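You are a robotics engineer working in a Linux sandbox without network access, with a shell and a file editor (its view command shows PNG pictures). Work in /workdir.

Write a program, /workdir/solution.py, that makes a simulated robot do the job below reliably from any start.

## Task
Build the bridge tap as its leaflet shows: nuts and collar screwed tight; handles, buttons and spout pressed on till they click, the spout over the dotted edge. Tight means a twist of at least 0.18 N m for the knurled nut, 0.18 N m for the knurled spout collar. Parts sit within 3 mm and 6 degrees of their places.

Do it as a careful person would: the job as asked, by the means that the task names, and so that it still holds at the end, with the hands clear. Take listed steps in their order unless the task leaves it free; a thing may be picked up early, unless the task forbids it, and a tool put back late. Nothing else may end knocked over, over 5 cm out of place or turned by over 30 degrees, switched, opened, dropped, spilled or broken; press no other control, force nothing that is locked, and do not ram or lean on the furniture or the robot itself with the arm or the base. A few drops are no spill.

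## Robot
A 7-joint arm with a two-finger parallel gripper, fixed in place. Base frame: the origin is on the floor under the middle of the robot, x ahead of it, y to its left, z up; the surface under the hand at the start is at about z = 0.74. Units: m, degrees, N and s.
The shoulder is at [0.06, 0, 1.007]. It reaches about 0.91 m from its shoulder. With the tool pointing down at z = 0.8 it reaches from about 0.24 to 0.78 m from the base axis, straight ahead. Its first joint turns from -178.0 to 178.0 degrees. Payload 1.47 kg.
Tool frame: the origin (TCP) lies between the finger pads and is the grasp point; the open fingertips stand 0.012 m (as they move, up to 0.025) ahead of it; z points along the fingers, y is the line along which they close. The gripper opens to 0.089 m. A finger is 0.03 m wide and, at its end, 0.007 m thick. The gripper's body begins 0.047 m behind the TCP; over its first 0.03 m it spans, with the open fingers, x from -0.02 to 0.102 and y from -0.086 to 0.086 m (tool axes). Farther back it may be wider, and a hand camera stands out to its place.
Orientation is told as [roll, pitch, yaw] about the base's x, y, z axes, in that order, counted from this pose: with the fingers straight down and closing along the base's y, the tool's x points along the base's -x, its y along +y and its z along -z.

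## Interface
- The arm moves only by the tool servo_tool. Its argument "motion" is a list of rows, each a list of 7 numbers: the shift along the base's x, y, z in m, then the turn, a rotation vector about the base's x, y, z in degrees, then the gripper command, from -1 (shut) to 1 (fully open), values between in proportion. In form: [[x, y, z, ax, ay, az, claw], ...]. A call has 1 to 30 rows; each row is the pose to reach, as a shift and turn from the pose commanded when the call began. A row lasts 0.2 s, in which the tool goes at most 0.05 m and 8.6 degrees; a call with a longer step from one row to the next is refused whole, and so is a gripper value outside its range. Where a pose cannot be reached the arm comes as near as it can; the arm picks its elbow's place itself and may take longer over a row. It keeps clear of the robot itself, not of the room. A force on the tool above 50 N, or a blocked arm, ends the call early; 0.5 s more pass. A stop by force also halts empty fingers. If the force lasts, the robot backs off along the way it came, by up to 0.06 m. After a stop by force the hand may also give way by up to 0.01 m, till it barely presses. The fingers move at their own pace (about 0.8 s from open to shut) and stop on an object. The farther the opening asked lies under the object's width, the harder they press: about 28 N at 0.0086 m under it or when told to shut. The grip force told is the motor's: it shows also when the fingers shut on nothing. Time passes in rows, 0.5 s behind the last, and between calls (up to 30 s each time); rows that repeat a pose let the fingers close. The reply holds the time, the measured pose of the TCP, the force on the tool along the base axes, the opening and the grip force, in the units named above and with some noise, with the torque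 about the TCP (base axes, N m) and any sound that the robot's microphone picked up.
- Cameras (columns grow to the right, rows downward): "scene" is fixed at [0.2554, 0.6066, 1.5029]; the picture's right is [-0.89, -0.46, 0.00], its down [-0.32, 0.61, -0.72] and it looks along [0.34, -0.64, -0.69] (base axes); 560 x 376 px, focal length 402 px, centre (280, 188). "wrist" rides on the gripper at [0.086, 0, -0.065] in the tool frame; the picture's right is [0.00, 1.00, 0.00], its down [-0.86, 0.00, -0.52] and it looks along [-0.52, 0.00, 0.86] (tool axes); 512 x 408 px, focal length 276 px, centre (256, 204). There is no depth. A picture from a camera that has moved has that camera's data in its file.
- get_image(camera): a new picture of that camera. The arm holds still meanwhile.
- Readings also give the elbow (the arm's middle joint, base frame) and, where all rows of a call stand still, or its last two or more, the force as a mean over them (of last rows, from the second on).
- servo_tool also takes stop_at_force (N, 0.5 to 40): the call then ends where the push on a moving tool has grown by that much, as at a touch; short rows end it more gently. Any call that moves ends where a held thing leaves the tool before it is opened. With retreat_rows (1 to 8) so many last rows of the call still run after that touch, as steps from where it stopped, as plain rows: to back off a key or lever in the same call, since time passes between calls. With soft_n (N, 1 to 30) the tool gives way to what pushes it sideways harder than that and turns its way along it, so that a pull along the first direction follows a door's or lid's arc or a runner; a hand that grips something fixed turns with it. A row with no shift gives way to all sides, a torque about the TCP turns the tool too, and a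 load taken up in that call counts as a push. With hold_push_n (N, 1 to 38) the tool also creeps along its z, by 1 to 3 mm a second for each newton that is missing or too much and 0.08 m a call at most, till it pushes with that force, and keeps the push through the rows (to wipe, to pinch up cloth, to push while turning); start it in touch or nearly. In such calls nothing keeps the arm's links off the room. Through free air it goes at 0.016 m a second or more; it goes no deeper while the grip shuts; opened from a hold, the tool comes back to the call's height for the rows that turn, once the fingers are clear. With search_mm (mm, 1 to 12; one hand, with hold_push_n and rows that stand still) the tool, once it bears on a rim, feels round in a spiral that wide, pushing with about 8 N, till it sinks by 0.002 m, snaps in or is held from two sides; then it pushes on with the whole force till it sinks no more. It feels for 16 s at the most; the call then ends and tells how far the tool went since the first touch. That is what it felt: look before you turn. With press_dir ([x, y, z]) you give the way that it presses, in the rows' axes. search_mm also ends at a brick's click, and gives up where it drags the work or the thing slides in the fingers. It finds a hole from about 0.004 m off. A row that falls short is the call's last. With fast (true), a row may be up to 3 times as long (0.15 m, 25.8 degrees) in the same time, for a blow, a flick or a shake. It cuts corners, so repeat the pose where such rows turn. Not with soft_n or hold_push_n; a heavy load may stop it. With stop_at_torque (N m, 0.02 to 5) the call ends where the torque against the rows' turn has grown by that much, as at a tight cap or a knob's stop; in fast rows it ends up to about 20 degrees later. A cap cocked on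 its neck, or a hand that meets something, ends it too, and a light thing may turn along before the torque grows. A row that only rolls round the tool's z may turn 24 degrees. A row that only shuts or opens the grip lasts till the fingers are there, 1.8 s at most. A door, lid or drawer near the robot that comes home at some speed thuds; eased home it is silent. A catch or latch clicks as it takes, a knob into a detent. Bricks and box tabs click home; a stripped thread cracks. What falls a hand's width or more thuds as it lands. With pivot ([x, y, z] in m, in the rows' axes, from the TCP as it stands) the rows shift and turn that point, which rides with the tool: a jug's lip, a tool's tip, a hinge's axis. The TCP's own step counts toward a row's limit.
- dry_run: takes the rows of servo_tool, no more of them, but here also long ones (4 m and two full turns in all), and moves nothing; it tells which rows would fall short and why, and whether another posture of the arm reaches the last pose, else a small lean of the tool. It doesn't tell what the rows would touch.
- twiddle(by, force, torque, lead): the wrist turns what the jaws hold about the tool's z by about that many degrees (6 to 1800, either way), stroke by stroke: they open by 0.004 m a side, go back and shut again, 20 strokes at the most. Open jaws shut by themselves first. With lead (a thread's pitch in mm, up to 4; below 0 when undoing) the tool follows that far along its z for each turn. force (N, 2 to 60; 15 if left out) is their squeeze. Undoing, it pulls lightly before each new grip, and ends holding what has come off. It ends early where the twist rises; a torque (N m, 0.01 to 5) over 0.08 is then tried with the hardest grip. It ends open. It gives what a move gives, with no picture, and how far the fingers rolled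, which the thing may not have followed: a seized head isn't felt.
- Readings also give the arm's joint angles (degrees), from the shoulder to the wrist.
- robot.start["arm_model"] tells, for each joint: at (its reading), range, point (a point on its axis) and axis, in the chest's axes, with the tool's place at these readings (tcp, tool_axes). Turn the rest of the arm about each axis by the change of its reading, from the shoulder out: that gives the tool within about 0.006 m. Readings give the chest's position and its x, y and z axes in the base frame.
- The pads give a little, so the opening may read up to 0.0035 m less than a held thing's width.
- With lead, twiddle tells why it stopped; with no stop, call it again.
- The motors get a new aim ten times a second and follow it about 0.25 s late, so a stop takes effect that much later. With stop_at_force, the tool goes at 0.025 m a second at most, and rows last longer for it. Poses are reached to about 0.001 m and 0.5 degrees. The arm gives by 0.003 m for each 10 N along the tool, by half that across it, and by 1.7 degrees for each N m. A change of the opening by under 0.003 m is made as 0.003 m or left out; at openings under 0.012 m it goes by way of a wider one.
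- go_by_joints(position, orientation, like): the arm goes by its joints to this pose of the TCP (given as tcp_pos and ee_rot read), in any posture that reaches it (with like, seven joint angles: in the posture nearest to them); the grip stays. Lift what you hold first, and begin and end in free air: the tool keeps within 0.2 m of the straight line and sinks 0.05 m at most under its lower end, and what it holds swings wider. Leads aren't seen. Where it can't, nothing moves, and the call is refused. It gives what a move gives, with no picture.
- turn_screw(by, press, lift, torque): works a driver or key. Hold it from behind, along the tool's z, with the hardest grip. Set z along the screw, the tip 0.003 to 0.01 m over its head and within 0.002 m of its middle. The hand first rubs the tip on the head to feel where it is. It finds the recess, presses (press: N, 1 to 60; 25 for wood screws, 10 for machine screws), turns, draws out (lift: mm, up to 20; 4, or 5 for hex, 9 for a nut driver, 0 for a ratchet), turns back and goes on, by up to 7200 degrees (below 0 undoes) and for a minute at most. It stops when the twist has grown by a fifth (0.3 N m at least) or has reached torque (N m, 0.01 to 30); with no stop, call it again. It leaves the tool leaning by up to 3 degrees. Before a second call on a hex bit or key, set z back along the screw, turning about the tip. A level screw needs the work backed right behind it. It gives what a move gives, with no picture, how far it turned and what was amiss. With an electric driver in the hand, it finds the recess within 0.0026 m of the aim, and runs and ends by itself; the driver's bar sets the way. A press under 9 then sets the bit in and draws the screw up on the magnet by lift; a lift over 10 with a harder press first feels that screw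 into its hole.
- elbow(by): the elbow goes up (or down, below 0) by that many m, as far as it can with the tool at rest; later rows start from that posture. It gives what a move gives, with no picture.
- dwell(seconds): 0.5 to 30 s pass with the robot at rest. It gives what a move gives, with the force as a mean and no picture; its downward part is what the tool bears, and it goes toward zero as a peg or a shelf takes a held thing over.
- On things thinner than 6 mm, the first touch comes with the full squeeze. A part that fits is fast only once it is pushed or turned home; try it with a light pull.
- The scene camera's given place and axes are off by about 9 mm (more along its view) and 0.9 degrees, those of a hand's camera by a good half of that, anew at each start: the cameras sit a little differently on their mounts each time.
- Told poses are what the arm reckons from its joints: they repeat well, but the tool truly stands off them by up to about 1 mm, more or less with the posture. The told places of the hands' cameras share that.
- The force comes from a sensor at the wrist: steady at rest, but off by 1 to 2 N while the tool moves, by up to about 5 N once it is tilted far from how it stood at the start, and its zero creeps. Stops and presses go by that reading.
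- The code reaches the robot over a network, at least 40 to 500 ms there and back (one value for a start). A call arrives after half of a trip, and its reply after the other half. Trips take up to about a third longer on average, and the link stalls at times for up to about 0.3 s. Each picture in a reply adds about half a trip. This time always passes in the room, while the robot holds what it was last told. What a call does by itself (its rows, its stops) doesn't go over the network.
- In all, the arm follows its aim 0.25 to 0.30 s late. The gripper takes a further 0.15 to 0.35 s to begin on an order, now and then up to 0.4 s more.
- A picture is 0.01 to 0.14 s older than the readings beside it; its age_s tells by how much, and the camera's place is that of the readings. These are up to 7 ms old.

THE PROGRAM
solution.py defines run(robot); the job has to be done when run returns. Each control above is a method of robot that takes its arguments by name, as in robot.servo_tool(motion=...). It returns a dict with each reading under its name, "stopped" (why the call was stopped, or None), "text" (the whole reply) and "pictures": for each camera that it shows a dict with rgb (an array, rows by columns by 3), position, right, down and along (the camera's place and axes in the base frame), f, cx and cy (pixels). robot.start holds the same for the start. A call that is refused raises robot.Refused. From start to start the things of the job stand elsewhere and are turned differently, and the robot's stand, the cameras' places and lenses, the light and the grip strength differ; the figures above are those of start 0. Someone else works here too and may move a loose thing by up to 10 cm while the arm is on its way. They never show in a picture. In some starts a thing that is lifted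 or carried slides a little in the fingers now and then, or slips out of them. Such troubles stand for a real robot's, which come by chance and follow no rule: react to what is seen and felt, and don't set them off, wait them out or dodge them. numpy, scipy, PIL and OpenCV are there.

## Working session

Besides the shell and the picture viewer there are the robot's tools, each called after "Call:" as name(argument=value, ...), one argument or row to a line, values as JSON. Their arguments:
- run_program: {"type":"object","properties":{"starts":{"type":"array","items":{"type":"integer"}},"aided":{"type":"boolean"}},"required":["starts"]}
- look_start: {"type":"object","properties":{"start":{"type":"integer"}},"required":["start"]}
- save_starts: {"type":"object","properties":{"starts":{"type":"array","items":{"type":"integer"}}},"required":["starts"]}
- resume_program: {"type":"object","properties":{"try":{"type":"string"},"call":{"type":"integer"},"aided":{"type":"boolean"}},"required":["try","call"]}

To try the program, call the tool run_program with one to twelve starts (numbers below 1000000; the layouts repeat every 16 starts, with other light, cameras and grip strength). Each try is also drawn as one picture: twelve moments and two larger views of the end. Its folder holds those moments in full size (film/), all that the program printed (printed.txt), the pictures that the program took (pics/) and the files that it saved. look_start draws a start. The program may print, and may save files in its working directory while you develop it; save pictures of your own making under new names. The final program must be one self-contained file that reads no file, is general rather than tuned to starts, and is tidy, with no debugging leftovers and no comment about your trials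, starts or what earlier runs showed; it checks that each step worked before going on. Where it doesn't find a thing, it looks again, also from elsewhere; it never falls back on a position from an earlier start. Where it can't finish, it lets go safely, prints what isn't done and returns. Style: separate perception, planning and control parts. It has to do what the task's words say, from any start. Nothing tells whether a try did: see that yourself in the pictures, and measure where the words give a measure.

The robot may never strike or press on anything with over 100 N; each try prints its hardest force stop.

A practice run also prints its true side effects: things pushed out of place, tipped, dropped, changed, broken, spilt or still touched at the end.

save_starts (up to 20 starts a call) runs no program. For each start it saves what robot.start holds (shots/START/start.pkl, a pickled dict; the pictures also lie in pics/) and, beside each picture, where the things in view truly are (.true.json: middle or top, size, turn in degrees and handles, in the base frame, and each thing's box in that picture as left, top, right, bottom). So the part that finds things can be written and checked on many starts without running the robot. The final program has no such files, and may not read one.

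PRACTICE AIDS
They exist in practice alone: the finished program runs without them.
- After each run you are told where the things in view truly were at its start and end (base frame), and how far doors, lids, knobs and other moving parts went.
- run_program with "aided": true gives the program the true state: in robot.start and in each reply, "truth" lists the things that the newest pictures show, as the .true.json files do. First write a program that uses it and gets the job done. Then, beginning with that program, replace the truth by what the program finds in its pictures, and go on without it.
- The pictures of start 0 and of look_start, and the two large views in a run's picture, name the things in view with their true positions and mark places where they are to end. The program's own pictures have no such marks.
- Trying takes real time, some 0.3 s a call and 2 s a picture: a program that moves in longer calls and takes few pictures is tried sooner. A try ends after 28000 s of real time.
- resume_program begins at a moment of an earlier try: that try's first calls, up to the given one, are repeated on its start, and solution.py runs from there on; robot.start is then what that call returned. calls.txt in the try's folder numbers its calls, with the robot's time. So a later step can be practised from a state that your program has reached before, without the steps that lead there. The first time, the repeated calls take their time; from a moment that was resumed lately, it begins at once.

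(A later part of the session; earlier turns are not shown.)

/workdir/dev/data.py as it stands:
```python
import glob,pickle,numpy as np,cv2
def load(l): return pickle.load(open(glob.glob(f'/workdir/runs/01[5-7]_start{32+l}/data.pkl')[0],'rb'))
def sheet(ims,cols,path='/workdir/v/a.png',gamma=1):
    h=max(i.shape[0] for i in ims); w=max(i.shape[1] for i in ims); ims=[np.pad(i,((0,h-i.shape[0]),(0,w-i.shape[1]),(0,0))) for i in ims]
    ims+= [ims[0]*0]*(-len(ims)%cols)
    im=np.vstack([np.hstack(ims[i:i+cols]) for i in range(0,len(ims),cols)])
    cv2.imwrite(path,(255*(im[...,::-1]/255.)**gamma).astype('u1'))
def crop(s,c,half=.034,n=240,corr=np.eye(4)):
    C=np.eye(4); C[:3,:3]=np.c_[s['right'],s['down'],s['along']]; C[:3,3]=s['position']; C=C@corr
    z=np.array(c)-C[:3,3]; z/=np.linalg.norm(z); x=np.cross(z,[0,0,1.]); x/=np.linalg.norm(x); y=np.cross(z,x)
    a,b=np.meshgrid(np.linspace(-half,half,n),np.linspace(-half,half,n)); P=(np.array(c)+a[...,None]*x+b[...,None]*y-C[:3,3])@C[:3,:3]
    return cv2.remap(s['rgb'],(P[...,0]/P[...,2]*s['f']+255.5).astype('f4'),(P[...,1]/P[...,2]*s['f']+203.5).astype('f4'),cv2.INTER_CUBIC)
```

```bash
cd /workdir; cat src/70_control.py src/80_observer.py
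```

```text
# ======================================================================================
# Control
# ======================================================================================

class Arm:
    """The robot's controls in terms of poses. `aim` follows the pose last commanded."""

    YIELD = 0.00012      # m for each N, by which a pressing tool gives way to the side in each round

    def __init__(self, robot, kinematics):
        self.robot = robot
        self.kinematics = kinematics
        self.reading = robot.start
        self.aim = self.pose
        self.asked_opening = self.opening
        self.free_force = self.force      # what the sensor read just before the last touch
        self.clicked = False
        self.held = None             # the Part in the hand, with its pose in the tool frame
        self.grasp = None
        self.lost = None             # a Part that has left the fingers, with the pose where that was noticed

    @property
    def pose(self):
        pose = shift_by(self.reading["tcp_pos"])
        pose[:3, :3] = Rotation.from_euler("xyz", self.reading["ee_rot"], degrees=True).as_matrix()
        return pose @ DOWN

    @property
    def joints(self):
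        return np.array(self.reading["joint angles"], float)

    @property
    def opening(self):
        return self.reading["gripper_width"]

    @property
    def force(self):
        return np.array(self.reading.get("mean force", self.reading["force"]), float)

    def _call(self, control, **arguments):
        try:
            self.reading = control(**arguments)
        except self.robot.Refused as refusal:
            raise Setback(f"a move was refused: {refusal}") from refusal
        self.clicked |= any(line.startswith("heard") and ("snap" in line or "click" in line)
                            for line in self.reading["text"].splitlines())

    def follow(self, waypoints, goal):
        """Goes through the joint waypoints to the goal pose, in hops that stay close to the planned path."""
        hops = []
        for a, b in zip(waypoints, waypoints[1:]):
            count = int(max(np.abs(b - a)[:6].max() / 40, abs(b - a)[6] / 170)) + 1
            hops.extend(np.linspace(a, b, count + 1)[1:])
        poses = self.kinematics.forward(np.array(hops))[0]
        poses[-1] = goal
        for joints, pose in zip(hops, poses):
            angles = Rotation.from_matrix((pose @ DOWN)[:3, :3]).as_euler("xyz", degrees=True)
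            try:
                self._call(self.robot.go_by_joints, position=position(pose).tolist(), orientation=angles.tolist(),
                           like=joints.tolist())
                self.aim = pose
            except Setback:
                self.slide(pose, 0.03)
            if self.reading["stopped"]:
                self.aim = self.pose
                raise Setback(f"the arm was stopped on its way: {self.reading['stopped']}")

    def slide(self, goal, stride=0.01, guard=None, hold=0):
        """Goes straight to the goal, stride by stride. With a guard force, tells whether it touched on the way."""
        whole = step_between(self.aim, goal)
        count = int(max(norm(whole[:3]) / stride, norm(whole[3:]) / 6)) + 1
        poses = nudged(self.aim, whole * np.r_[np.arange(1, count + 1) / count, np.ones(hold)][:, None])
        claw = float(np.clip(2 * self.asked_opening / FULL_OPENING - 1, -1, 1))
        options = {"stop_at_force": guard} if guard else {}
        for first in range(0, len(poses), 30):
            start, batch = self.aim, poses[first:first + 30]
            rows = [step + [claw] for step in step_between(start, batch).tolist()]
            self._call(self.robot.servo_tool, motion=rows, **options)
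            self.aim = batch[-1]
            if self.reading["stopped"] or "out of reach" in self.reading["text"]:
                step = step_between(start, batch[-1])
                share = (position(self.pose) - position(start)) @ step[:3] / max(step[:3] @ step[:3], 1e-12)
                self.aim = nudged(start, step * np.clip(share, 0, 1))
                if guard and "as much as was asked" in (self.reading["stopped"] or ""):
                    return True
                self.aim = self.pose
                raise Setback(f"a straight move fell short: {self.reading['stopped'] or 'out of reach'}")
        return False

    def rest(self, rows=3):
        """Holds still till the readings are steady."""
        self.slide(self.aim, hold=rows - 1)

    def steer(self, goal, stride=0.01, guard=None, hold=0):
        """Like slide, but aims off by the servo's present error, so that the measured pose comes to the goal."""
        return self.slide(nudged(self.aim, step_between(self.pose, goal)), stride, guard, hold)

    def settle(self, goal, stride=0.01):
        for _ in range(3):
            self.steer(goal, stride, hold=3)
            if norm(position(self.pose) - position(goal)) < 0.00025:
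                break

    def rise(self, height):
        self.slide(shift(z=height) @ self.aim, 0.008, hold=1)

    def withdraw(self, distance):
        self.slide(self.aim @ shift(z=-distance), 0.008, hold=1)

    def feel_down(self, depth, stride=0.002):
        """Goes down gently, and tells whether it touched something."""
        self.free_force = self.force
        return self.slide(shift(z=-depth) @ self.aim, stride, guard=3, hold=1)

    def open_to(self, opening):
        self.asked_opening, self.held = min(opening, FULL_OPENING), None
        for _ in range(3):
            self.slide(self.aim)
            if abs(self.opening - self.asked_opening) < 0.003:
                break

    def grip(self, kind, grasp):
        self.asked_opening = 0
        self.slide(self.aim)
        self.rest()
        self.held, self.grasp = Part(kind, inverse(grasp.pose)), grasp
        self.check_hold()

    def check_hold(self):
        if self.held and not -0.0045 < self.opening - self.grasp.width < 0.003:
            self.lost, self.held = Part(self.held.kind, self.pose @ self.held.pose), None
            raise Setback(f"the {self.lost.kind.name} is not in the fingers as it should be")

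    def points(self):
        """Points on the hand and on what it holds, in the tool frame."""
        points = hand_points(self.opening)
        return np.concatenate([points, apply(self.held.pose, self.held.kind.skin)]) if self.held else points

    def press(self, most, lowest):
        """Pushes down, harder and harder, till a click, the force `most` or the TCP height `lowest`."""
        line, force, idle_rounds = self.aim, min(8, most), 0

        def level():
            return shift(z=self.pose[2, 3] - line[2, 3]) @ line

        for _ in range(30):
            height = self.pose[2, 3]
            try:
                self.slide(nudged(level(), self.kinematics.give(self.joints, -force * Z)), 0.003, hold=3)
            except Setback:      # the arm is blocked, and can press no harder
                break
            line = shift_by(self.YIELD * (self.force - self.free_force) * [1, 1, 0]) @ line
            is_stuck = height - self.pose[2, 3] < 0.001
            idle_rounds = idle_rounds + 1 if is_stuck and force >= most else 0
            if self.clicked or self.pose[2, 3] < lowest or idle_rounds == 2:
                break
            force = min(force + 6 * is_stuck, most)
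        self.slide(level(), 0.006, hold=2)

    def screw(self, torque, pitch, most_turns):
        """Screws down what is between the fingers, which end open; tells whether it came tight."""
        for _ in range(most_turns):
            self._call(self.robot.twiddle, by=360, force=20, lead=pitch, torque=torque)
            self.aim, self.asked_opening, self.held = self.pose, self.opening, None
            if "rose to the torque asked" in (self.reading["stopped"] or ""):
                return True
        return False

    def picture(self):
        return self.robot.get_image(camera="wrist")["pictures"]["wrist"]


class Mover:
    """Moves the arm along planned paths, and picks parts up and puts them down."""

    def __init__(self, arm, paths):
        self.arm = arm
        self.paths = paths
        self.scene = paths.scene

    def travel(self, goal):
        waypoints = self.paths.route(self.arm.joints, goal, self.arm.points(), self.scene.solids())
        if waypoints is None:
            raise Setback("there is no clear way for the arm")
        self.arm.follow(waypoints, goal)
        self.arm.rest()
        self.arm.check_hold()

    def take(self, part, grasp):
        """From the standoff: comes up to the part and grips it."""
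        tool = part.pose @ grasp.pose
        self.arm.settle(tool @ shift(z=-0.04))
        if self.arm.steer(tool @ shift(z=-0.001), 0.005, guard=6, hold=3):
            raise Setback(f"the hand met something on its way to the {part.kind.name}")
        self.arm.settle(tool, 0.002)
        self.scene.forget(part)
        self.arm.grip(part.kind, grasp)

    def lift(self):
        """Lifts the held part; one that holds fast is let go."""
        if self.arm.slide(shift(z=GraspPlanner.STANDOFF) @ self.arm.aim, 0.008, guard=14, hold=1):
            self.release()
            raise Setback("the part holds fast")
        self.arm.check_hold()

    def put_down(self, place):
        """From above the place: lowers the held part till it is there or touches, lets go and withdraws."""
        tool = place @ inverse(self.arm.held.pose)
        if not self.arm.steer(shift(z=0.008) @ tool, 0.005, guard=5, hold=3):
            self.arm.feel_down(self.arm.pose[2, 3] - tool[2, 3] + 0.0005)
        self.release()
        self.arm.withdraw(GraspPlanner.STANDOFF)

    def drag(self, part, tool, way):
        """Sets the shut fingertips on a part that is too far away to be gripped, and draws it along the ground."""
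        arm = self.arm
        arm.open_to(0)
        self.travel(shift(z=0.012) @ tool @ shift(z=-GraspPlanner.STANDOFF))
        arm.settle(shift(z=0.012) @ tool @ shift(z=-0.02))
        arm.settle(shift(z=0.004) @ tool, 0.005)
        if arm.feel_down(0.009, 0.001):
            for share in (0, 0.06, 0.06, 0.12, 0.26, 0.5):
                lacking = np.clip(5 - (arm.force - arm.free_force)[2], -2, 4)
                bearing = nudged(arm.aim, arm.kinematics.give(arm.joints, -lacking * Z))
                arm.slide(shift_by(share * way) @ bearing, 0.001, hold=3)
            part.pose = shift_by(way) @ part.pose
        arm.rise(GraspPlanner.STANDOFF)

    def release(self):
        """Lets go of the held part, which then counts as loose."""
        self.scene.loose.append(Part(self.arm.held.kind, self.arm.pose @ self.arm.held.pose))
        self.arm.open_to(self.arm.grasp.opening)

    def back_off(self):
        """Opens the empty hand a little and, where the arm has room for that, draws it back."""
        self.arm.open_to(self.arm.opening + 0.008)
        if self.paths.usable(self.arm.pose[None] @ shift(z=-0.04), np.zeros((1, 3)), self.scene.solids(), 0)[0]:
            self.arm.withdraw(0.04)

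class Observer:
    """Takes the camera to where it can see, and keeps the scene up to date."""

    OVERVIEW = [(0, 0), (-0.1, -0.3), (0.12, -0.3), (0.16, 0), (0.12, 0.28), (-0.1, 0.3), (-0.14, 0)]
    LEAST_SCORES = {SEAT: 40, NUT: 42, BUSH: 20, COLLAR: 60}      # for the kinds that a bare socket resembles

    def __init__(self, mover):
        self.mover = mover
        self.arm, self.paths, self.scene = mover.arm, mover.paths, mover.scene
        self.camera = Camera()
        self.slip_at_grip = None

    def snap(self):
        return View(self.arm.picture(), self.camera, self.arm.pose, self.arm.opening)

    def look(self, target, distance, slant, count=1, subject=None, earlier=()):
        """Pictures of the target from up to `count` different sides, with the fingers opened out of the way."""
        views, sights = [], [unit(target - position(view.pose)) for view in earlier]
        for _ in range(count + 2):
            points = self.arm.points()
            if not self.arm.held:
                points = np.concatenate([points, hand_points(FULL_OPENING)])
            tool = self.paths.viewpoint(target, distance, points, self.arm.joints, sights, slant, subject)
            if tool is None:
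                break
            sights.append(unit(target - apply(tool, CAMERA_PLACE[None])[0]))
            if self.paths.route(self.arm.joints, tool, self.arm.points(), self.scene.solids()) is not None:
                self.mover.travel(tool)
                if not self.arm.held and self.arm.asked_opening < FULL_OPENING:
                    self.arm.open_to(FULL_OPENING)
                views.append(self.snap())
            if len(views) == count:
                break
        return views

    def look_over(self, frame, places, distance):
        return [view for x, y in places for view in self.look(position(frame @ shift(x, y)), distance, 5)]

    def survey(self):
        """Finds the tap, then everything around it, and calibrates the camera on the way."""
        self.arm.rise(max(0, self.scene.unknown_below + 0.07 - self.arm.pose[2, 3]))
        self.scene.body, views = self._find_body()
        views += self.look_over(self.scene.body, self.OVERVIEW, 0.4)
        self.scene.body, _ = fit_body(views, self.scene.body, (6, 4, 2), (0.008, 0.008, 0.008, 3))
        self.scene.map_fixtures(views)
        self.scene.unknown_below = self.scene.board[2, 3] + 0.06
        near = self.look(position(self.scene.body @ shift(z=0.11)), 0.18, 33, 3)
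        for side, slant in product((RED_SIDE, BLUE_SIDE), (10, 35)):
            near += self.look(position(self.scene.body @ shift(0, side * MM, 0.11)), 0.15, slant, earlier=near[-3:])
        self.scene.body, share = calibrate(self.camera, near, self.scene.body)
        if share < 0.3:
            raise Setback("the pictures of the tap's body don't agree")
        self.scene.map_fixtures(views)
        self.scene.map_parts(views)
        self.scene.unknown_below = 0

    def _find_body(self):
        """Looks first where the scene camera points, then all over the arm's reach."""
        fixed = self.arm.robot.start["pictures"]["scene"]
        eye, along = np.array(fixed["position"]), np.array(fixed["along"])
        first = eye + along * (NOMINAL_BOARD_HEIGHT - eye[2]) / along[2]
        ring = position(turn(Z, [0, -30, 30, -60, 60, -15, 15, -45, 45]) @ shift(0.62, 0, NOMINAL_BOARD_HEIGHT))
        views = []
        for target in [first, first, *ring]:
            views += self.look(target, 0.4, 15, earlier=views[-1:])
            body = find_body(views[-3:], NOMINAL_BOARD_HEIGHT)
            if body is not None:
                return body, views
        raise Setback("the tap's body is not to be seen")

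    def find(self, kind):
        """A loose part of that kind, looked at from close by just now. Where none is known, it is searched for."""
        def promise(part):
            return (part.kind is kind, part.evidence > 0, np.isinf(part.evidence),
                    -tilt_of(part.pose) / 300 - norm(part.middle - self.paths.kinematics.shoulder))

        for search in (lambda: self.sweep(1), self.doubt_all, lambda: self.search_slab(kind),
                       lambda: self.sweep(1.6), self.doubt_all, None):
            for _ in range(20):
                likely = [part for part in self.scene.loose if part.kind is kind or part.evidence == 0]
                if not likely:
                    break
                part = self.inspect(max(likely, key=promise))
                if part and part.kind is kind:
                    return part
            if search:
                search()
        raise Unfinished(f"no {kind.name} is to be found")

    def doubt_all(self):
        """Marks every small part that was seen only from afar for a closer look."""
        for part in self.scene.loose:
            if part.kind is not SPOUT and not part.views:
                part.evidence = 0.0

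    def search_slab(self, kind):
        """Looks for a part that has come to lie on the body's slab, among the pillars."""
        for side in (RED_SIDE, MIDDLE, BLUE_SIDE):
            middle = self.scene.body @ shift(0, side * MM, 0.055)
            views = self.look(position(middle), 0.19, 35, 3)
            for spot in position(middle @ shift(*grid((-0.036, 0, 0.036), (-0.025, 0.025)))):
                part = views and self.scene.identify(views, spot, [kind])
                if part:
                    return self.scene.loose.append(part)

    def sweep(self, spread):
        """Looks over the board and its surroundings once more, from lower down."""
        lengthwise = np.linspace(-0.34, 0.34, 5) * np.sqrt(spread)
        places = [(-0.12 * spread, y) for y in lengthwise] + [(0.11, y) for y in lengthwise[::-1]]
        self.scene.map_parts(self.look_over(self.scene.board, places, 0.26 * np.sqrt(spread)))

    def inspect(self, guess):
        """Looks at a part from three sides; returns what truly lies there, if anything does."""
        if guess.kind is SPOUT:
            return self._inspect_spout(guess)
        views = self.look(guess.middle, 0.16, 30, 3, guess)
        self.scene.forget(guess)
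        part = self.scene.identify(views, guess.middle) if views else None
        if part and part.evidence > 0:
            is_lying = abs(tilt_of(part.pose) - 90) < 20
            if part.kind.two_faced and axis_of(part.pose) @ (axis_of(guess.pose) if is_lying else Z) < 0:
                part.pose = part.pose @ part.kind.flip
            part.views = views
            self.scene.refine(part, views)
            self.scene.loose.append(part)
        if views:
            self.scene.map_parts(views)
        if part is None and guess.evidence > 0:
            self.search_below(guess)
        return part if part in self.scene.loose else None

    def uprightness(self, part):
        """Looks very closely at a standing two-faced part; the result is low if its chamfer is on top."""
        views = self.look(part.middle, 0.115, 35, 3, part)
        return uprightness(part, part.views + views, self.scene.standing(part))

    def _inspect_spout(self, spout):
        """The spout is looked for where it was last, and then as lying farther and farther around there."""
        for reach in (0, 0.14, 0.28):
            if reach:
                views = self.look(spout.middle, 0.3 + reach / 2, 15, 3, spout)
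                spout.pose, _ = recognise_spout(views, spout.middle * [1, 1, 0] + self.scene.board[2, 3] * Z,
                                                self.scene.ground(), reach)
            spout.views = self.look(spout.middle, 0.26, 45 if spout.stands else 25, 3, spout)
            before = spout.pose
            self.scene.refine(spout, spout.views)
            if share_in_place(SPOUT, spout.views, spout.pose, self.scene.standing(spout)) > Scene.LEAST_SHARE:
                self.scene.loose = [part for part in self.scene.loose
                                    if part is spout or distance_to(spout.solids, part.middle) > 0.005]
                return spout
            spout.pose = before
        raise Unfinished("the spout is not to be found")

    def search_below(self, lost):
        """Looks from well above for a part that has left the fingers or its place."""
        spot = lost.middle * [1, 1, 0] + (self.scene.board[2, 3] + 0.01) * Z
        if lost.kind is SPOUT:
            self.scene.loose.append(Part(SPOUT, shift_by(spot) @ turn(X, 90) @ shift_by(-SPOUT.shape.middle)))
        else:
            self.scene.map_parts(self.look(spot, 0.3, 15, 3))

    def confirm(self, part):
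        """A last look at a part from the standoff: it must still be there."""
        view, solids = self.snap(), self.scene.standing(part)
        if part.kind is SPOUT:
            is_gone = share_in_place(SPOUT, [view], part.pose, solids) < Scene.LEAST_SHARE
        else:
            now, *before = (evidence(part.kind.shape, part.pose[None], each, 0.001)[0] for each in [view] + part.views)
            is_gone = view.shows(part.middle[None], solids)[0] and now < 0.3 * np.mean(before)
        if is_gone:
            if part.kind is not SPOUT:
                self.scene.forget(part)
                self.search_below(part)
            raise Setback(f"the {part.kind.name} is no longer where it was")
        self.scene.refine(part, part.views + [view])

    def examine(self, kind, home, rise):
        """The part of that kind that sits between its home and `rise` above that, if there is one."""
        part = Part(kind, home @ shift(z=rise / 2))
        self.scene.loose.append(part)
        try:
            views = self.look(part.middle, 0.26 if kind is SPOUT else 0.16, 40, 2, part)
        finally:
            self.scene.forget(part)
        if not views:
            raise Setback(f"the camera can't get near the {kind.name}'s place")
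        pose, score = find_on_socket(kind, views, home, rise, self.scene.tap())
        return Part(kind, pose, score, views) if score > self.LEAST_SCORES.get(kind, 12) else None

    def locate_body(self, view):
        """Refines the body's pose on one picture, taken from the posture in which the arm is to work."""
        hiding = [solid for part in self.scene.mounted for solid in moved(part.solids, self.scene.body)]
        hiding += moved(self.arm.held.solids, view.tool)
        body, share = fit_body([view], self.scene.body, (4, 3, 2, 1.5), (0.002, 0.002, 0.0001, 0.5), hiding)
        if share < 0.3:
            self._relocate_body()
            raise Setback("the tap's body is not where it was")
        self.scene.body = body

    def _relocate_body(self):
        views = self.look(position(self.scene.body), 0.36, 15, 3)
        body = find_body(views, self.scene.body[2, 3])
        if body is not None:
            level = shift(z=self.scene.body[2, 3] - body[2, 3]) @ body
            self.scene.body, _ = fit_body(views, level, (6, 4, 2, 1.5), (0.008, 0.008, 0.0001, 3))

    def note_grip(self):
        """Looks at a small part just gripped, so that later pictures can be compared with this one."""
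        if self.arm.held.kind is not SPOUT:
            self.slip_at_grip, _ = fit_slip(self.arm.held, self.snap(), np.zeros(3))

    def locate_held(self, view):
        """Finds how the held part has slipped in the fingers, as far as that shows; it must still be held well.

        On the long spout a slide looks much like a swing, so it has to show where it was gripped.
        """
        held = self.arm.held
        if held.kind is SPOUT:
            slip, share = find_slip(held, view, np.zeros(3))
            foot, seen = position(view.tool @ np.array([held.pose, slipped(held.pose, view.opening, slip)]))
            is_well_held = share > 0.3 and norm(np.cross(seen - foot, unit(foot - position(view.pose)))) < 0.0045
            slip *= not is_well_held
        else:
            slip = find_slip(held, view, self.slip_at_grip)[0] - self.slip_at_grip
            slip *= [abs(slip[0]) > 0.002, abs(slip[1]) * held.kind.height > 0.11, 0]
            is_well_held = abs(slip[0]) < 0.008 and abs(slip[1]) < 9
        held.pose = slipped(held.pose, view.opening, slip)
        if not is_well_held:
            raise Setback(f"the {held.kind.name} has slipped in the fingers")
```

```bash
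cd /workdir; cat src/90_job.py; ls runs | tail -5; ls runs/* | tail -30
```

```text
# ======================================================================================
# Job
# ======================================================================================

LET_GO, PRESS, CLICK, SCREW = "let go", "press", "click", "screw"


@dataclass(eq=False)
class Step:
    """One part to mount. Measures are in millimetres; heights are those of the part's foot over the board."""
    kind: Kind
    side: float
    tips: float          # how high above its foot the fingertips take the part
    brink: float         # where it would stand on top instead of going in or over
    entered: float       # below which it is surely going in or over
    home: float
    fastening: str
    yaw: float = 0.0

    @property
    def name(self):
        sides = {RED_SIDE: "red side", MIDDLE: "middle", BLUE_SIDE: "blue side"}
        return f"{self.kind.name} ({sides[self.side]})"

    @property
    def place(self):
        """Its home in the body's frame."""
        return shift(0, self.side * MM, self.home * MM) @ turn(Z, self.yaw)

    @property
    def drop(self):
        """How far above its home the fingers must let it go, in metres."""
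        return self.above_home(self.brink - self.tips) if self.kind is SEAT else 0.0

    def above_home(self, height):
        return (height - self.home) * MM


def both_sides(red_kind, blue_kind, *measures):
    return [Step(red_kind, RED_SIDE, *measures), Step(blue_kind, BLUE_SIDE, *measures)]


LEAFLET = [*both_sides(SEAT, SEAT, 5.5, 114, 111.5, 82, LET_GO),
           *both_sides(RED_CARTRIDGE, BLUE_CARTRIDGE, 32, 114, 112.3, 92, PRESS),
           *both_sides(NUT, NUT, 2, 113.5, 111.3, 104, SCREW),
           *both_sides(SHROUD, SHROUD, 3, 117, 104, 100, LET_GO),
           *both_sides(HANDLE, HANDLE, 23.5, 146, 143, 130, CLICK),
           *both_sides(RED_BUTTON, BLUE_BUTTON, 6.5, 158, 155.3, 152, CLICK),
           Step(BUSH, MIDDLE, 6.5, 124, 124, 119, PRESS),
           Step(COLLAR, MIDDLE, 8, 123, 120.8, 114, SCREW),
           Step(SPOUT, MIDDLE, 0, 135, 131, 95, CLICK, yaw=180)]


class Builder:
    """Works through the leaflet."""

    TRIES = 8
    HOVER = 0.04
    GENTLE, FIRM, HARD = 7, 30, 39      # N
    TIGHT = 0.26                        # N m, with a margin over what the task asks
    THREAD_PITCH = 1.5                  # mm
    PECKS = np.concatenate([[np.zeros(3)]] + [radius * MM * turn(Z, np.arange(count) * 360 / count)[:, :3, 0]
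                                              for radius, count in ((1, 6), (2.2, 8))])

    def __init__(self, robot):
        kinematics = Kinematics(robot.start)
        self.scene = Scene()
        self.arm = Arm(robot, kinematics)
        self.paths = Pathfinder(kinematics, self.scene)
        self.grasps = GraspPlanner(self.paths)
        tight_grasps = [GraspPlanner(self.paths, (0.005,), margin, -0.004) for margin in (0.0005, -0.001)]
        self.all_grasps = [self.grasps] + tight_grasps
        self.mover = Mover(self.arm, self.paths)
        self.observer = Observer(self.mover)
        self.to_do = list(LEAFLET)
        self.begun = None        # the step whose part may have been left on the tap

    def build(self):
        self.keep_trying(self.observer.survey)
        while self.to_do:
            step = self.to_do[0]
            self.keep_trying(self.mount, step)
            self.scene.mounted.append(Part(step.kind, step.place))
            self.to_do.pop(0)
            print(f"mounted: {step.name}")

    def keep_trying(self, action, *arguments):
        for _ in range(self.TRIES):
            try:
                return action(*arguments)
            except (Setback, ValueError) as setback:      # a ValueError comes from a fit with nothing to work on
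                print(f"trying again, as {setback}")
                self.recover()
        raise Unfinished("too many tries went wrong")

    def recover(self):
        """Gets the hand clear and empty, and looks for anything that it has lost."""
        for _ in range(4):
            try:
                if self.arm.held:
                    self.arm.check_hold()
                    self.lay_aside()
                else:
                    self.mover.back_off()
                lost, self.arm.lost = self.arm.lost, None
                return lost and self.observer.search_below(lost)
            except (Setback, ValueError) as setback:
                print(f"while getting clear, {setback}")
        raise Unfinished("the hand can't get clear")

    def lay_aside(self):
        """Puts the held part down on free ground: standing if it can be, the spout on its side."""
        held = self.arm.held
        self.mover.lift()
        grasp = replace(self.arm.grasp, pose=inverse(held.pose))
        attitudes = list(turn(X, (90, -90))) if held.kind is SPOUT else [np.eye(4)]
        attitudes.append(placed_at(self.arm.pose @ held.pose, np.zeros(3)))
        for attitude, grasps in product(attitudes, self.all_grasps):
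            lowest = apply(attitude, held.kind.shape.hull)[:, 2].min()
            aloft = max(0, lowest + 0.003 - lowest_hand_point(attitude @ grasp.pose, grasp.width))
            place = grasps.free_place(held.kind, shift(z=aloft - lowest) @ attitude, grasp) if aloft < 0.02 else None
            if place is not None:
                return self.carry_to(place)
        self.let_go()

    def let_go(self):
        """Lowers whatever the hand holds till it touches, lets go of it there and draws back."""
        if self.arm.held:
            self.arm.feel_down(self.arm.pose[2, 3] - NOMINAL_BOARD_HEIGHT + BOARD_THICKNESS, 0.005)
            self.mover.release()
        self.mover.back_off()

    def mount(self, step):
        """Does a step, going on from where an earlier try has left its part, and checks the result."""
        left = self.examine(step) if self.begun is step else None
        if left and step.kind is SEAT:
            return self.free_seat(step)
        if left and self.is_near_home(step, left, step.above_home(step.entered)):
            home = self.regrip(step, left)
        else:
            if left:
                self.scene.loose.append(left)
                self.restand(left)
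            self.begun = None
            self.fetch(step)
            self.begun = step
            home = self.hover_over(step)
            self.insert(step, home)
        self.fasten(step, home)
        self.verify(step)

    # Fetching

    def fetch(self, step):
        """Gets the step's part into the hand, first standing it the right way up and within easy reach."""
        least_uprightness = [0.035]
        for _ in range(9):
            part = self.observer.find(step.kind)
            if step.kind is SPOUT:
                grasp = self.grasps.slanted(part, self.scene.body @ step.place)
            else:
                grasp = self.grasps.upright(part, step.tips * MM, self.arm.joints) if part.stands else None
            if grasp and step.kind.two_faced and len(least_uprightness) < 3:
                upright = self.observer.uprightness(part)
                if upright < least_uprightness[-1]:       # once turned over, it only has to look better than before
                    least_uprightness.append(upright)
                    part.pose, grasp = part.pose @ step.kind.flip, None
            if grasp:
                return self.pick(part, grasp)
            self.restand(part)
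        raise Setback(f"the {step.kind.name} won't stand")

    def pick(self, part, grasp):
        self.approach(part, grasp)
        self.observer.confirm(part)
        self.mover.take(part, grasp)
        self.observer.note_grip()
        self.mover.lift()

    def approach(self, part, grasp):
        self.arm.open_to(grasp.opening)
        self.mover.travel(part.pose @ grasp.pose @ shift(z=-GraspPlanner.STANDOFF))

    def restand(self, part, depth=2):
        """Brings the part nearer to standing within reach, or else moves a thing that is in the way of that."""
        ways = [(grasps.restanding, self.transfer) for grasps in self.all_grasps]
        for planner, action in ways + [(self.all_grasps[1].dragging, self.mover.drag)]:
            plan = planner(part)
            if plan:
                return action(part, *plan)
            hindrance = depth and self.hindrance(part, planner)
            if hindrance:
                hindrance = self.observer.inspect(hindrance)
                return hindrance and self.restand(hindrance, depth - 1)
        raise Setback(f"the {part.kind.name} is out of reach")

    def hindrance(self, part, planner):
        """The loose thing without which the planner would find a way for the part, if there is one."""
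        loose = self.scene.loose
        others = [other for other in loose if other is not part
                  and distance_to(other.solids, part.middle, 1) < (0.3 if other.kind is SPOUT else 0.1)]
        try:
            for other in sorted(others, key=lambda other: other.kind is SPOUT):
                self.scene.loose = [each for each in loose if each is not other]
                if planner(part):
                    return other
        finally:
            self.scene.loose = loose
        return None

    def transfer(self, part, grasp, place):
        self.pick(part, grasp)
        self.carry_to(place)

    def carry_to(self, place):
        self.mover.travel(shift(z=GraspPlanner.STANDOFF) @ place @ inverse(self.arm.held.pose))
        self.mover.put_down(place)

    # Mounting

    def hover_over(self, step):
        """Brings the held part over its place; returns the tool pose at which the part would be home."""
        lift = step.above_home(step.brink) + self.HOVER
        place = self.grasps.mounting_pose(step.kind, self.arm.grasp, self.scene.body @ step.place @ shift(z=step.drop),
                                          lift - step.drop, self.arm.joints)
        if place is None:
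            raise Setback(f"the hand has no room to mount the {step.name}")
        place = inverse(self.scene.body) @ place @ shift(z=-step.drop)
        self.mover.travel(self.scene.body @ place @ shift(z=lift) @ self.arm.grasp.pose)
        view = self.observer.snap()
        self.observer.locate_held(view)
        self.observer.locate_body(view)
        return self.scene.body @ place @ inverse(self.arm.held.pose)

    def insert(self, step, home):
        """Lowers the part into or over its socket, trying a little to the sides where it stands on the brink."""
        self.arm.clicked = False
        brink = shift(z=step.above_home(step.brink)) @ home
        entered = home[2, 3] + step.above_home(step.entered)
        self.arm.settle(placed_at(home, position(home) + (self.arm.pose[2, 3] - home[2, 3]) * Z))
        if self.arm.steer(shift(z=0.006) @ brink, 0.004, guard=4, hold=3):
            raise Setback(f"the {step.kind.name} touched too early")
        for peck in self.PECKS:
            self.arm.settle(shift_by(peck + 0.002 * Z) @ brink)
            self.arm.feel_down(self.arm.pose[2, 3] - home[2, 3] - step.drop + 0.002, 0.0015)
            if self.arm.pose[2, 3] > entered:
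                self.arm.press(self.GENTLE, entered - 0.001)
            self.arm.check_hold()
            if self.arm.pose[2, 3] < entered:
                return
            self.arm.slide(shift(z=brink[2, 3] + 0.002 - self.arm.pose[2, 3]) @ self.arm.aim, 0.004, hold=3)
        raise Setback(f"the {step.kind.name} won't go on")

    def regrip(self, step, part):
        """Takes hold of a part that is on its socket but not yet home; returns the tool pose for its home."""
        home = self.scene.body @ step.place
        offset = inverse(home) @ part.pose
        part.pose = home @ shift(z=offset[2, 3]) @ turn(Z, yaw_of(offset))
        self.scene.loose.append(part)
        try:
            grasp = (self.grasps.above_bead(part) if step.kind is SPOUT
                     else self.grasps.upright(part, step.tips * MM, self.arm.joints))
            if grasp is None:
                raise Setback(f"the hand has no room to take the {step.name} again")
            self.approach(part, grasp)
            self.mover.take(part, grasp)
        finally:
            self.scene.forget(part)
        self.arm.feel_down(max(offset[2, 3], 0) + 0.002)
        return shift(z=-offset[2, 3]) @ part.pose @ grasp.pose

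    def fasten(self, step, home):
        """Screws or presses the held part home, lets go and withdraws."""
        if step.fastening == SCREW:
            is_fast = self.arm.screw(self.TIGHT, self.THREAD_PITCH, 8)
        else:
            force = self.GENTLE if step.fastening == LET_GO else self.HARD if step.kind is SPOUT else self.FIRM
            slack = GraspPlanner.SLACK - 0.003 if step.kind is SPOUT else 0.001 if step.fastening == LET_GO else 0.003
            self.arm.press(force, home[2, 3] + step.drop - slack)
            self.arm.open_to(self.arm.grasp.opening)
            is_fast = step.fastening == LET_GO or self.arm.clicked
        self.arm.withdraw(GraspPlanner.STANDOFF)
        if not is_fast and step.fastening != SCREW and step.kind is not SPOUT:
            top = self.scene.body @ step.place @ shift(z=step.kind.height)
            is_fast = abs(self.press_on_top(top, self.HARD)) < 0.0018
        if not is_fast:
            raise Setback(f"the {step.name} is not home")

    def press_on_top(self, top, force):
        """Presses with the shut fingertips toward that place; tells how far above it they end."""
        goal = position(top) + tip_reach(0) * Z
        self.arm.open_to(0)
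        self.arm.settle(placed_at(self.arm.pose, goal + 0.025 * Z))
        if self.arm.feel_down(0.028):
            self.arm.press(force, goal[2] - 0.003)
        excess = self.arm.pose[2, 3] - goal[2]
        self.arm.withdraw(0.03)
        return excess

    def free_seat(self, step):
        """Nudges a seat that has caught in its socket's mouth; it drops, or else the cartridge takes it along."""
        mouth = self.scene.body @ shift(0, step.side * MM, step.brink * MM)
        grasp = Grasp(shift(z=tip_reach(0)) @ DOWN, 0, 0)
        place = self.grasps.mounting_pose(SEAT, grasp, mouth, self.HOVER, self.arm.joints)
        if place is None:
            raise Setback(f"the hand has no room to nudge the {step.name}")
        self.mover.travel(shift(z=self.HOVER) @ place @ grasp.pose)
        if self.press_on_top(mouth, self.GENTLE) > 0.004:
            raise Setback(f"the {step.name} is stuck on its socket")

    # Checking

    def examine(self, step):
        """The step's part if it shows on its socket. A seat shows only while it is in the socket's mouth."""
        start = step.above_home(step.brink - 12) if step.kind is SEAT else 0
        return self.observer.examine(step.kind, self.scene.body @ step.place @ shift(z=start),
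                                     step.above_home(step.brink + 4) - start)

    def is_near_home(self, step, part, height):
        """Whether the part sits straight on its socket, no more than that height above its home."""
        offset = inverse(self.scene.body @ step.place) @ part.pose
        return offset[2, 3] < height and norm(offset[:2, 3]) < 0.003 and tilt_of(offset) < 6

    def verify(self, step):
        """Looks at a part that neither clicks nor is felt to be home."""
        if step.fastening in (LET_GO, SCREW):
            part = self.examine(step)
            if step.kind is SEAT:
                if part:
                    self.free_seat(step)
            elif not (part and self.is_near_home(step, part, 0.002)):
                raise Setback(f"the {step.name} does not show in its place")


def run(robot):
    builder = Builder(robot)
    try:
        builder.build()
    except Unfinished as reason:
        print(f"stopped, as {reason}; not done: {', '.join(step.name for step in builder.to_do)}")
        with suppress(Setback):
            builder.let_go()
025_start106
025_start111
025_start96
025_start98
025_start99

runs/025_start96:
calls.txt
data.pkl
film
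film.png
log.txt
pics
printed.txt
solution.py

runs/025_start98:
calls.txt
data.pkl
film
film.png
log.txt
pics
printed.txt
solution.py

runs/025_start99:
calls.txt
data.pkl
film
film.png
log.txt
pics
printed.txt
solution.py
```

```bash
cd /workdir; grep -n "mounted" runs/025_start106/log.txt | tail -2; n=$(grep -n "mounted" runs/025_start106/log.txt | tail -1 | cut -d: -f1); tail -n +$n runs/025_start106/log.txt | cut -c1-230 | head -90
```

```text
284:mounted: cross handle (red side)
327:mounted: cross handle (blue side)
mounted: cross handle (blue side)
#1172 2212s inspect(<red button [561.4 519.1 760.8] tilt 14 e90>) -> <red button [560.5 519.3 759.7] tilt 0 e89>  cpu7
#1172 2212s upright(<red button [560.5 519.3 759.7] tilt 0 e89>, 0.0065, ) ->  
#1172 2212s restanding(<red button [560.5 519.3 759.7] tilt 0 e89>) ->  
#1172 2212s restanding(<red button [560.5 519.3 759.7] tilt 0 e89>) ->  
#1172 2212s hindrance(<red button [560.5 519.3 759.7] tilt 0 e89>, restanding) ->  
#1172 2212s restanding(<red button [560.5 519.3 759.7] tilt 0 e89>) ->  
#1172 2212s restanding(<red button [560.5 519.3 759.7] tilt 0 e89>) ->  
#1172 2212s hindrance(<red button [560.5 519.3 759.7] tilt 0 e89>, restanding) ->  
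#1172 2212s restanding(<red button [560.5 519.3 759.7] tilt 0 e89>) -> (<g w21/26 lean 15>, [590.1 -28.7 751.9] t0 y34) 
trying again, as there is no clear way for the arm
#1189 2243s inspect(<red button [560.5 519.3 759.7] tilt 0 e89>) -> <red button [560.4 519.6 759.7] tilt 0 e88> 
#1189 2243s upright(<red button [560.4 519.6 759.7] tilt 0 e88>, 0.0065, ) ->  
#1189 2243s restanding(<red button [560.4 519.6 759.7] tilt 0 e88>) ->  
#1189 2243s restanding(<red button [560.4 519.6 759.7] tilt 0 e88>) ->  
#1189 2243s hindrance(<red button [560.4 519.6 759.7] tilt 0 e88>, restanding) ->  
#1189 2243s restanding(<red button [560.4 519.6 759.7] tilt 0 e88>) ->  
#1189 2243s restanding(<red button [560.4 519.6 759.7] tilt 0 e88>) ->  
#1189 2243s hindrance(<red button [560.4 519.6 759.7] tilt 0 e88>, restanding) ->  
#1189 2243s restanding(<red button [560.4 519.6 759.7] tilt 0 e88>) -> (<g w21/26 lean 15>, [590.1 -28.7 751.9] t0 y42) 
trying again, as there is no clear way for the arm
#1205 2276s inspect(<red button [560.4 519.6 759.7] tilt 0 e88>) -> <red button [560.5 519.4 759.7] tilt 0 e88> 
#1205 2276s upright(<red button [560.5 519.4 759.7] tilt 0 e88>, 0.0065, ) ->  
#1205 2276s restanding(<red button [560.5 519.4 759.7] tilt 0 e88>) ->  
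#1205 2276s restanding(<red button [560.5 519.4 759.7] tilt 0 e88>) ->  
#1205 2276s hindrance(<red button [560.5 519.4 759.7] tilt 0 e88>, restanding) ->  
#1205 2276s restanding(<red button [560.5 519.4 759.7] tilt 0 e88>) ->  
#1205 2276s restanding(<red button [560.5 519.4 759.7] tilt 0 e88>) ->  
#1205 2276s hindrance(<red button [560.5 519.4 759.7] tilt 0 e88>, restanding) ->  
#1205 2276s restanding(<red button [560.5 519.4 759.7] tilt 0 e88>) -> (<g w21/26 lean 15>, [590.1 -28.7 751.9] t0 y58) 
trying again, as there is no clear way for the arm
#1221 2306s inspect(<red button [560.5 519.4 759.7] tilt 0 e88>) -> <red button [560.4 519.7 759.7] tilt 0 e87> 
#1221 2306s upright(<red button [560.4 519.7 759.7] tilt 0 e87>, 0.0065, ) ->  
#1221 2306s restanding(<red button [560.4 519.7 759.7] tilt 0 e87>) ->  
#1221 2306s restanding(<red button [560.4 519.7 759.7] tilt 0 e87>) ->  
#1221 2306s hindrance(<red button [560.4 519.7 759.7] tilt 0 e87>, restanding) ->  
#1221 2306s restanding(<red button [560.4 519.7 759.7] tilt 0 e87>) ->  
#1221 2306s restanding(<red button [560.4 519.7 759.7] tilt 0 e87>) ->  
#1221 2306s hindrance(<red button [560.4 519.7 759.7] tilt 0 e87>, restanding) ->  
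#1221 2306s restanding(<red button [560.4 519.7 759.7] tilt 0 e87>) -> (<g w21/26 lean 30>, [590.1 -28.7 752.4] t0 y-61) 
trying again, as there is no clear way for the arm
#1237 2337s inspect(<red button [560.4 519.7 759.7] tilt 0 e87>) -> <red button [560.6 519.5 759.7] tilt 0 e87> 
#1237 2337s upright(<red button [560.6 519.5 759.7] tilt 0 e87>, 0.0065, ) ->  
#1237 2337s restanding(<red button [560.6 519.5 759.7] tilt 0 e87>) ->  
#1237 2337s restanding(<red button [560.6 519.5 759.7] tilt 0 e87>) ->  
#1237 2337s hindrance(<red button [560.6 519.5 759.7] tilt 0 e87>, restanding) ->  
#1237 2337s restanding(<red button [560.6 519.5 759.7] tilt 0 e87>) ->  
#1237 2337s restanding(<red button [560.6 519.5 759.7] tilt 0 e87>) ->  
#1237 2337s hindrance(<red button [560.6 519.5 759.7] tilt 0 e87>, restanding) ->  
#1237 2337s restanding(<red button [560.6 519.5 759.7] tilt 0 e87>) -> (<g w21/26 lean 45>, [590.1 -28.7 752.4] t0 y-74) 
trying again, as there is no clear way for the arm
#1253 2369s inspect(<red button [560.6 519.5 759.7] tilt 0 e87>) -> <red button [560.5 519.7 759.7] tilt 0 e87> 
#1253 2369s upright(<red button [560.5 519.7 759.7] tilt 0 e87>, 0.0065, ) ->  
#1253 2369s restanding(<red button [560.5 519.7 759.7] tilt 0 e87>) ->  
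#1253 2369s restanding(<red button [560.5 519.7 759.7] tilt 0 e87>) ->  
#1253 2369s hindrance(<red button [560.5 519.7 759.7] tilt 0 e87>, restanding) ->  
#1253 2369s restanding(<red button [560.5 519.7 759.7] tilt 0 e87>) ->  
#1253 2369s restanding(<red button [560.5 519.7 759.7] tilt 0 e87>) ->  
#1253 2369s hindrance(<red button [560.5 519.7 759.7] tilt 0 e87>, restanding) ->  
#1253 2369s restanding(<red button [560.5 519.7 759.7] tilt 0 e87>) -> (<g w21/26 lean 45>, [590.1 -28.7 752.4] t0 y-78) 
trying again, as there is no clear way for the arm
#1260 2388s inspect(<red button [560.5 519.7 759.7] tilt 0 e87>) -> <red button [560.  519.5 763.2] tilt 31 e90>  cpu6
#1260 2388s restanding(<red button [560.  519.5 763.2] tilt 31 e90>) -> (<g w21/35 lean 22>, [590.1 -28.7 751.7] t0 y-50) 
    confirm <red button [560.  519.6 763.1] tilt 30 e90> TRUE red index button d[ 1.  -0.6 -3.1] tilt 0 yaw -119.0
#1274 2415s grip(red button, <g w21/35 lean 22>) !! the red button is not in the fingers as it should be | tcp [572.7 514.  790.4] w0.0 F[ 1. -1.  5.]
trying again, as the red button is not in the fingers as it should be
#1287 2433s search_below(<red button [563.4 518.9 768. ] tilt 30 einf>) ->  
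#1298 2449s inspect(<red button [560.8 524.3 759.7] tilt 10 e89>) -> <red button [561.  524.6 759.7] tilt 0 e87> 
#1298 2449s upright(<red button [561.  524.6 759.7] tilt 0 e87>, 0.0065, ) ->  
#1298 2449s restanding(<red button [561.  524.6 759.7] tilt 0 e87>) ->  
#1298 2449s restanding(<red button [561.  524.6 759.7] tilt 0 e87>) ->  
#1298 2449s restanding(<red button [561.  524.6 759.7] tilt 0 e87>) ->  
#1298 2449s hindrance(<red button [561.  524.6 759.7] tilt 0 e87>, restanding) ->  
#1298 2449s restanding(<red button [561.  524.6 759.7] tilt 0 e87>) ->  
#1298 2449s restanding(<red button [561.  524.6 759.7] tilt 0 e87>) ->  
#1298 2449s restanding(<red button [561.  524.6 759.7] tilt 0 e87>) ->  
#1298 2449s hindrance(<red button [561.  524.6 759.7] tilt 0 e87>, restanding) ->  
#1298 2449s restanding(<red button [561.  524.6 759.7] tilt 0 e87>) -> (<g w21/26 lean 45>, [590.1 -28.7 752.4] t0 y-80) 
    confirm <red button [561.1 524.6 759.7] tilt 0 e87> TRUE red index button d[ 0.9 -0.6  0.3] tilt 0 yaw -123.0
   #1311 servo_tool stopped in row 6: the arm was blocked (forearm on something outside); the commanded pose is now the measured one [] 
trying again, as a straight move fell short: stopped in row 6: the arm was blocked (forearm on something outside); the commanded pose is now the measured one
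stopped, as too many tries went wrong; not done: red button (red side), blue button (blue side), spout bush (middle), spout collar (middle), spout (middle)
```

```bash
cd /workdir; cat dev/base.py dev/replay.py dev/t_plan.py dev/ed.py | cut -c1-220; cat runs/025_start106/printed.txt | cut -c1-400 | tail -20
```

```text
import sys,glob,time,pickle
sys.path.insert(0,'/workdir/dev')
def _load(names,g):
    for f in sorted(glob.glob('/workdir/src/*.py')):
        if int(f.split('/')[-1][:2]) in names: exec(compile(open(f).read(),f,'exec'),g)
_load(range(100),globals())
from data import *
np.set_printoptions(precision=3,suppress=True,linewidth=170)
def views(d,cam,tag): return [View(s,cam,s['tool'],s['opening']) for s in d['shots'] if s['tag'].startswith(tag)]
def overlay(v,c,pts,half=.034,n=260,g=.75):
    C=v.pose; z=unit(c-position(C)); x=unit(np.cross(z,Z)); y=np.cross(z,x)
    a,b=np.meshgrid(np.linspace(-half,half,n),np.linspace(-half,half,n))
    im=cv2.remap(v.rgb.astype('f4')/255,v.project(c+a[...,None]*x+b[...,None]*y).astype('f4'),None,cv2.INTER_CUBIC); im=(255*np.clip(im,0,1)**g).astype('u1')
    for P,col in pts:
        r=P-position(C); r=r*(norm(c-position(C))/(r@z))[:,None]; uv=(np.c_[r@x,r@y]+half)/(2*half)*(n-1)
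        for u in uv: cv2.circle(im,tuple(np.round(u*16).astype(int).tolist()),10,col,-1,cv2.LINE_AA,4)
    return im
KIND={'valve seat':SEAT,'red tap cartridge':RED_CARTRIDGE,'blue tap cartridge':BLUE_CARTRIDGE,'knurled nut':NUT,'valve shroud':SHROUD,'cross handle':HANDLE,'red index button':RED_BUTTON,'blue index button':BLUE_BUTTON,'s
def calibrated(l):
    d=load(l); cam=Camera(); cam.correction,d['body']=pickle.load(open('/workdir/v/cal.pkl','rb'))[l]; return d,cam
def truth_at(s,t):
    "the true entry for part t when picture s was taken (it may have been moved)"
    c=[u for u in s['truth'] if u['name']==t['name'] and norm(np.subtract(u['centre'],t['centre']))<.003]
    return c[0] if c else None
def ground_of(B): return [s.moved(B) for s in(box((-900,900),(-900,900),(-112,-12)),box((-125,125),(-370,370),(-40,0)),box((-54,54),(-129,129),(0,50)))]
def show(v,k,T,half=.034,n=200):
    o=k.shape.outline(position(inverse(T)@v.pose)); return overlay(v,apply(T,k.shape.middle[None])[0],[(apply(T,o.points),(0,255,0))],half,n)
from base import *
import re
KN={k.name:k for k in SMALL_KINDS+[SPOUT]}
def replay(path):
    d=pickle.load(open(path+'/data.pkl','rb')); cam=Camera(); cam.correction=d['shots'][-1]['corr']
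    for s in d['shots']: s['v']=View(s,cam,s['tool'],s['opening'])
    sv=[s for s in d['shots'] if s['tag'].startswith('survey')]; d['over']=[s['v'] for s in sv[:-7]]
    sc=Scene(); sc.body=d['shots'][len(sv)]['body']; sc.map_fixtures(d['over']); sc.unknown_below=0
    return d,sc
def triples(d,tag='find/inspect',n=3):
    out=[];cur=[]
    for s in d['shots']:
        if s['tag']==tag:
            cur.append(s)
            if len(cur)==n: out.append(cur); cur=[]
        else: cur=[]
    return out
def aim_of(S):
    "the point that the cameras were aimed at (bearing unknown): centre column planes + height"
    A=[s['v'].told[:3,0] for s in S]+[Z*.3]; b=[s['v'].told[:3,0]@position(s['v'].told) for s in S]+[.3*.76]
    return np.linalg.lstsq(np.array(A),np.array(b),rcond=None)[0]
def trues(S):
    out=[]
    for s in S[::-1]:
        for t in s['truth']:
            if t['name'] in KIND and all(norm(np.subtract(t['centre'],u['centre']))>.004 for u in out): out.append(t)
    return out
from base import *
import os
TIPS={SEAT:5.5,RED_CARTRIDGE:32,BLUE_CARTRIDGE:32,NUT:2,SHROUD:3,HANDLE:23,RED_BUTTON:6,BLUE_BUTTON:6,BUSH:6,COLLAR:8}
def scene_of(l):
    d,cam=calibrated(l); V=views(d,cam,'high'); sc=Scene(); sc.body=d['body']; sc.map_fixtures(V); sc.unknown_below=0; f=f'/workdir/v/parts{l}.pkl'
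    if not os.path.exists(f):
        out=[]
        for i,t in enumerate(d['parts']):
            k=KIND[t['name']]; W=[v for v,s in zip(views(d,cam,f'close {i} '),[s for s in d['shots'] if s['tag'].startswith(f'close {i} ')]) if truth_at(s,t)]
            if len(W)<2:
                c=np.array(t['centre']); W=sorted([View(s,cam,s['tool'],s['opening']) for s in d['shots'] if truth_at(s,t)],key=lambda v:norm(position(v.pose)-c)); W=[v for v in W if v.shows(c[None],sc.fixtures())[0]][:3
            p=Part(k,recognise(k,W,np.array(t['centre']),sc.ground())[0]); sc.refine(p,W); out.append((t['name'],p.pose,t['tilt']))
        pickle.dump(out,open(f,'wb'))
    for n,P,t in pickle.load(open(f,'rb')): sc.loose.append(Part(KIND[n],P)); sc.loose[-1].true_tilt=t
    return d,sc
if __name__=='__main__':
  for l in map(int,sys.argv[1:]):
    d,sc=scene_of(l); kin=Kinematics(d['start']); gp=GraspPlanner(Pathfinder(kin,sc)); J=np.zeros(7); print('layout',l)
    for k in SMALL_KINDS:
        for p in [p for p in sc.loose if p.kind is k]:
            t0=time.time(); msg=''
            for it in range(4):
                g=gp.upright(p,TIPS[k]*MM,J) if p.stands else None
                if g: msg+=' direct'+' TIGHT'*bool(g.opening-g.width<.01); break
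                msg+=' [tilt %.0f R %.2f'%(tilt_of(p.pose),norm((p.middle-kin.shoulder)[:2])); r=gp.restanding(p)
                if r is None and sc.loose[0].kind is SPOUT and sc.loose[0].pose[2,3]>0: msg+=' SPOUT AWAY'; r=gp.restanding(sc.loose[0]); msg+=str(r and (position(inverse(sc.board)@r[1]).round(2),lean_of(r[0].pose).round
                if r is None: msg+=' FAIL]'; break
                g,pl=r; loc=apply(inverse(g.pose),k.shape.middle[None])[0]
                msg+=' w%.0f gap%.0f pick %.0f place %.0f ->%.0f aloft %.0f mid(%.0f,%.0f)]'%(g.width*1e3,(g.opening-g.width)*1e3,180-tilt_of(p.pose@g.pose),180-tilt_of(pl@g.pose),tilt_of(pl),gap_under(k,pl[None],sc.grou
                tl=tilt_of(pl); rt=0 if tl<20 else 90 if abs(tl-90)<20 else tl
                pl=placed_at(turn_by(unit(np.cross(axis_of(pl),Z)+1e-9*X)*(tl-rt))@pl,position(pl)); p.pose=shift(z=-gap_under(k,pl[None],sc.ground())[0])@pl
            if 'AWAY' in msg or 'FAIL' in msg or time.time()-t0>3: print('  ',k.name,'(%.0f)'%p.true_tilt,msg,'%.1fs'%(time.time()-t0))
            sc.loose.remove(p)
    t0=time.time(); p=sc.loose[0];  pl=sc.body@shift(z=.095)@turn(Z,180)
    sc.mounted=[Part(HANDLE,shift(0,y*MM,.138)) for y in(90,-90)]+[Part(COLLAR,shift(z=.114))]
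    g=gp.slanted(p,pl); print('   spout',None if g is None else (position(g.pose)+axis_of(g.pose)*.02,axis_of(g.pose),g.pose[:3,0]),'%.1fs'%(time.time()-t0))
def sub(path,a,b):
    path='/workdir/'+path; s=open(path).read(); assert s.count(a)==1,(path,s.count(a),a); open(path,'w').write(s.replace(a,b))
def between(path,a,b,new):
    "replace from the start of a up to (not including) b"
    path='/workdir/'+path; s=open(path).read(); assert s.count(a)==1,(path,s.count(a),a); i=s.index(a); j=s.index(b,i+1) if b else len(s); open(path,'w').write(s[:i]+new+s[j:])
mounted 10 retries 14 ['stopped, as too many tries went wrong; not done: red button (red side), blue button (blue side), spo']  t2487 rss626
```

```bash
cd /workdir; ls runs/025_start106/film; tail -8 runs/025_start106/calls.txt | cut -c1-250
```

```text
00_0s.png
01_48s.png
02_126s.png
03_234s.png
04_376s.png
05_580s.png
06_838s.png
07_1057s.png
08_1299s.png
09_1690s.png
10_2079s.png
11_2487s.png
1308 2474.3 s servo_tool
1309 2476.4 s servo_tool
1310 2478.5 s servo_tool
1311 2480.9 s servo_tool
1312 2482.0 s servo_tool
1313 2483.9 s servo_tool
1314 2485.2 s servo_tool
1315 2487.1 s servo_tool
```

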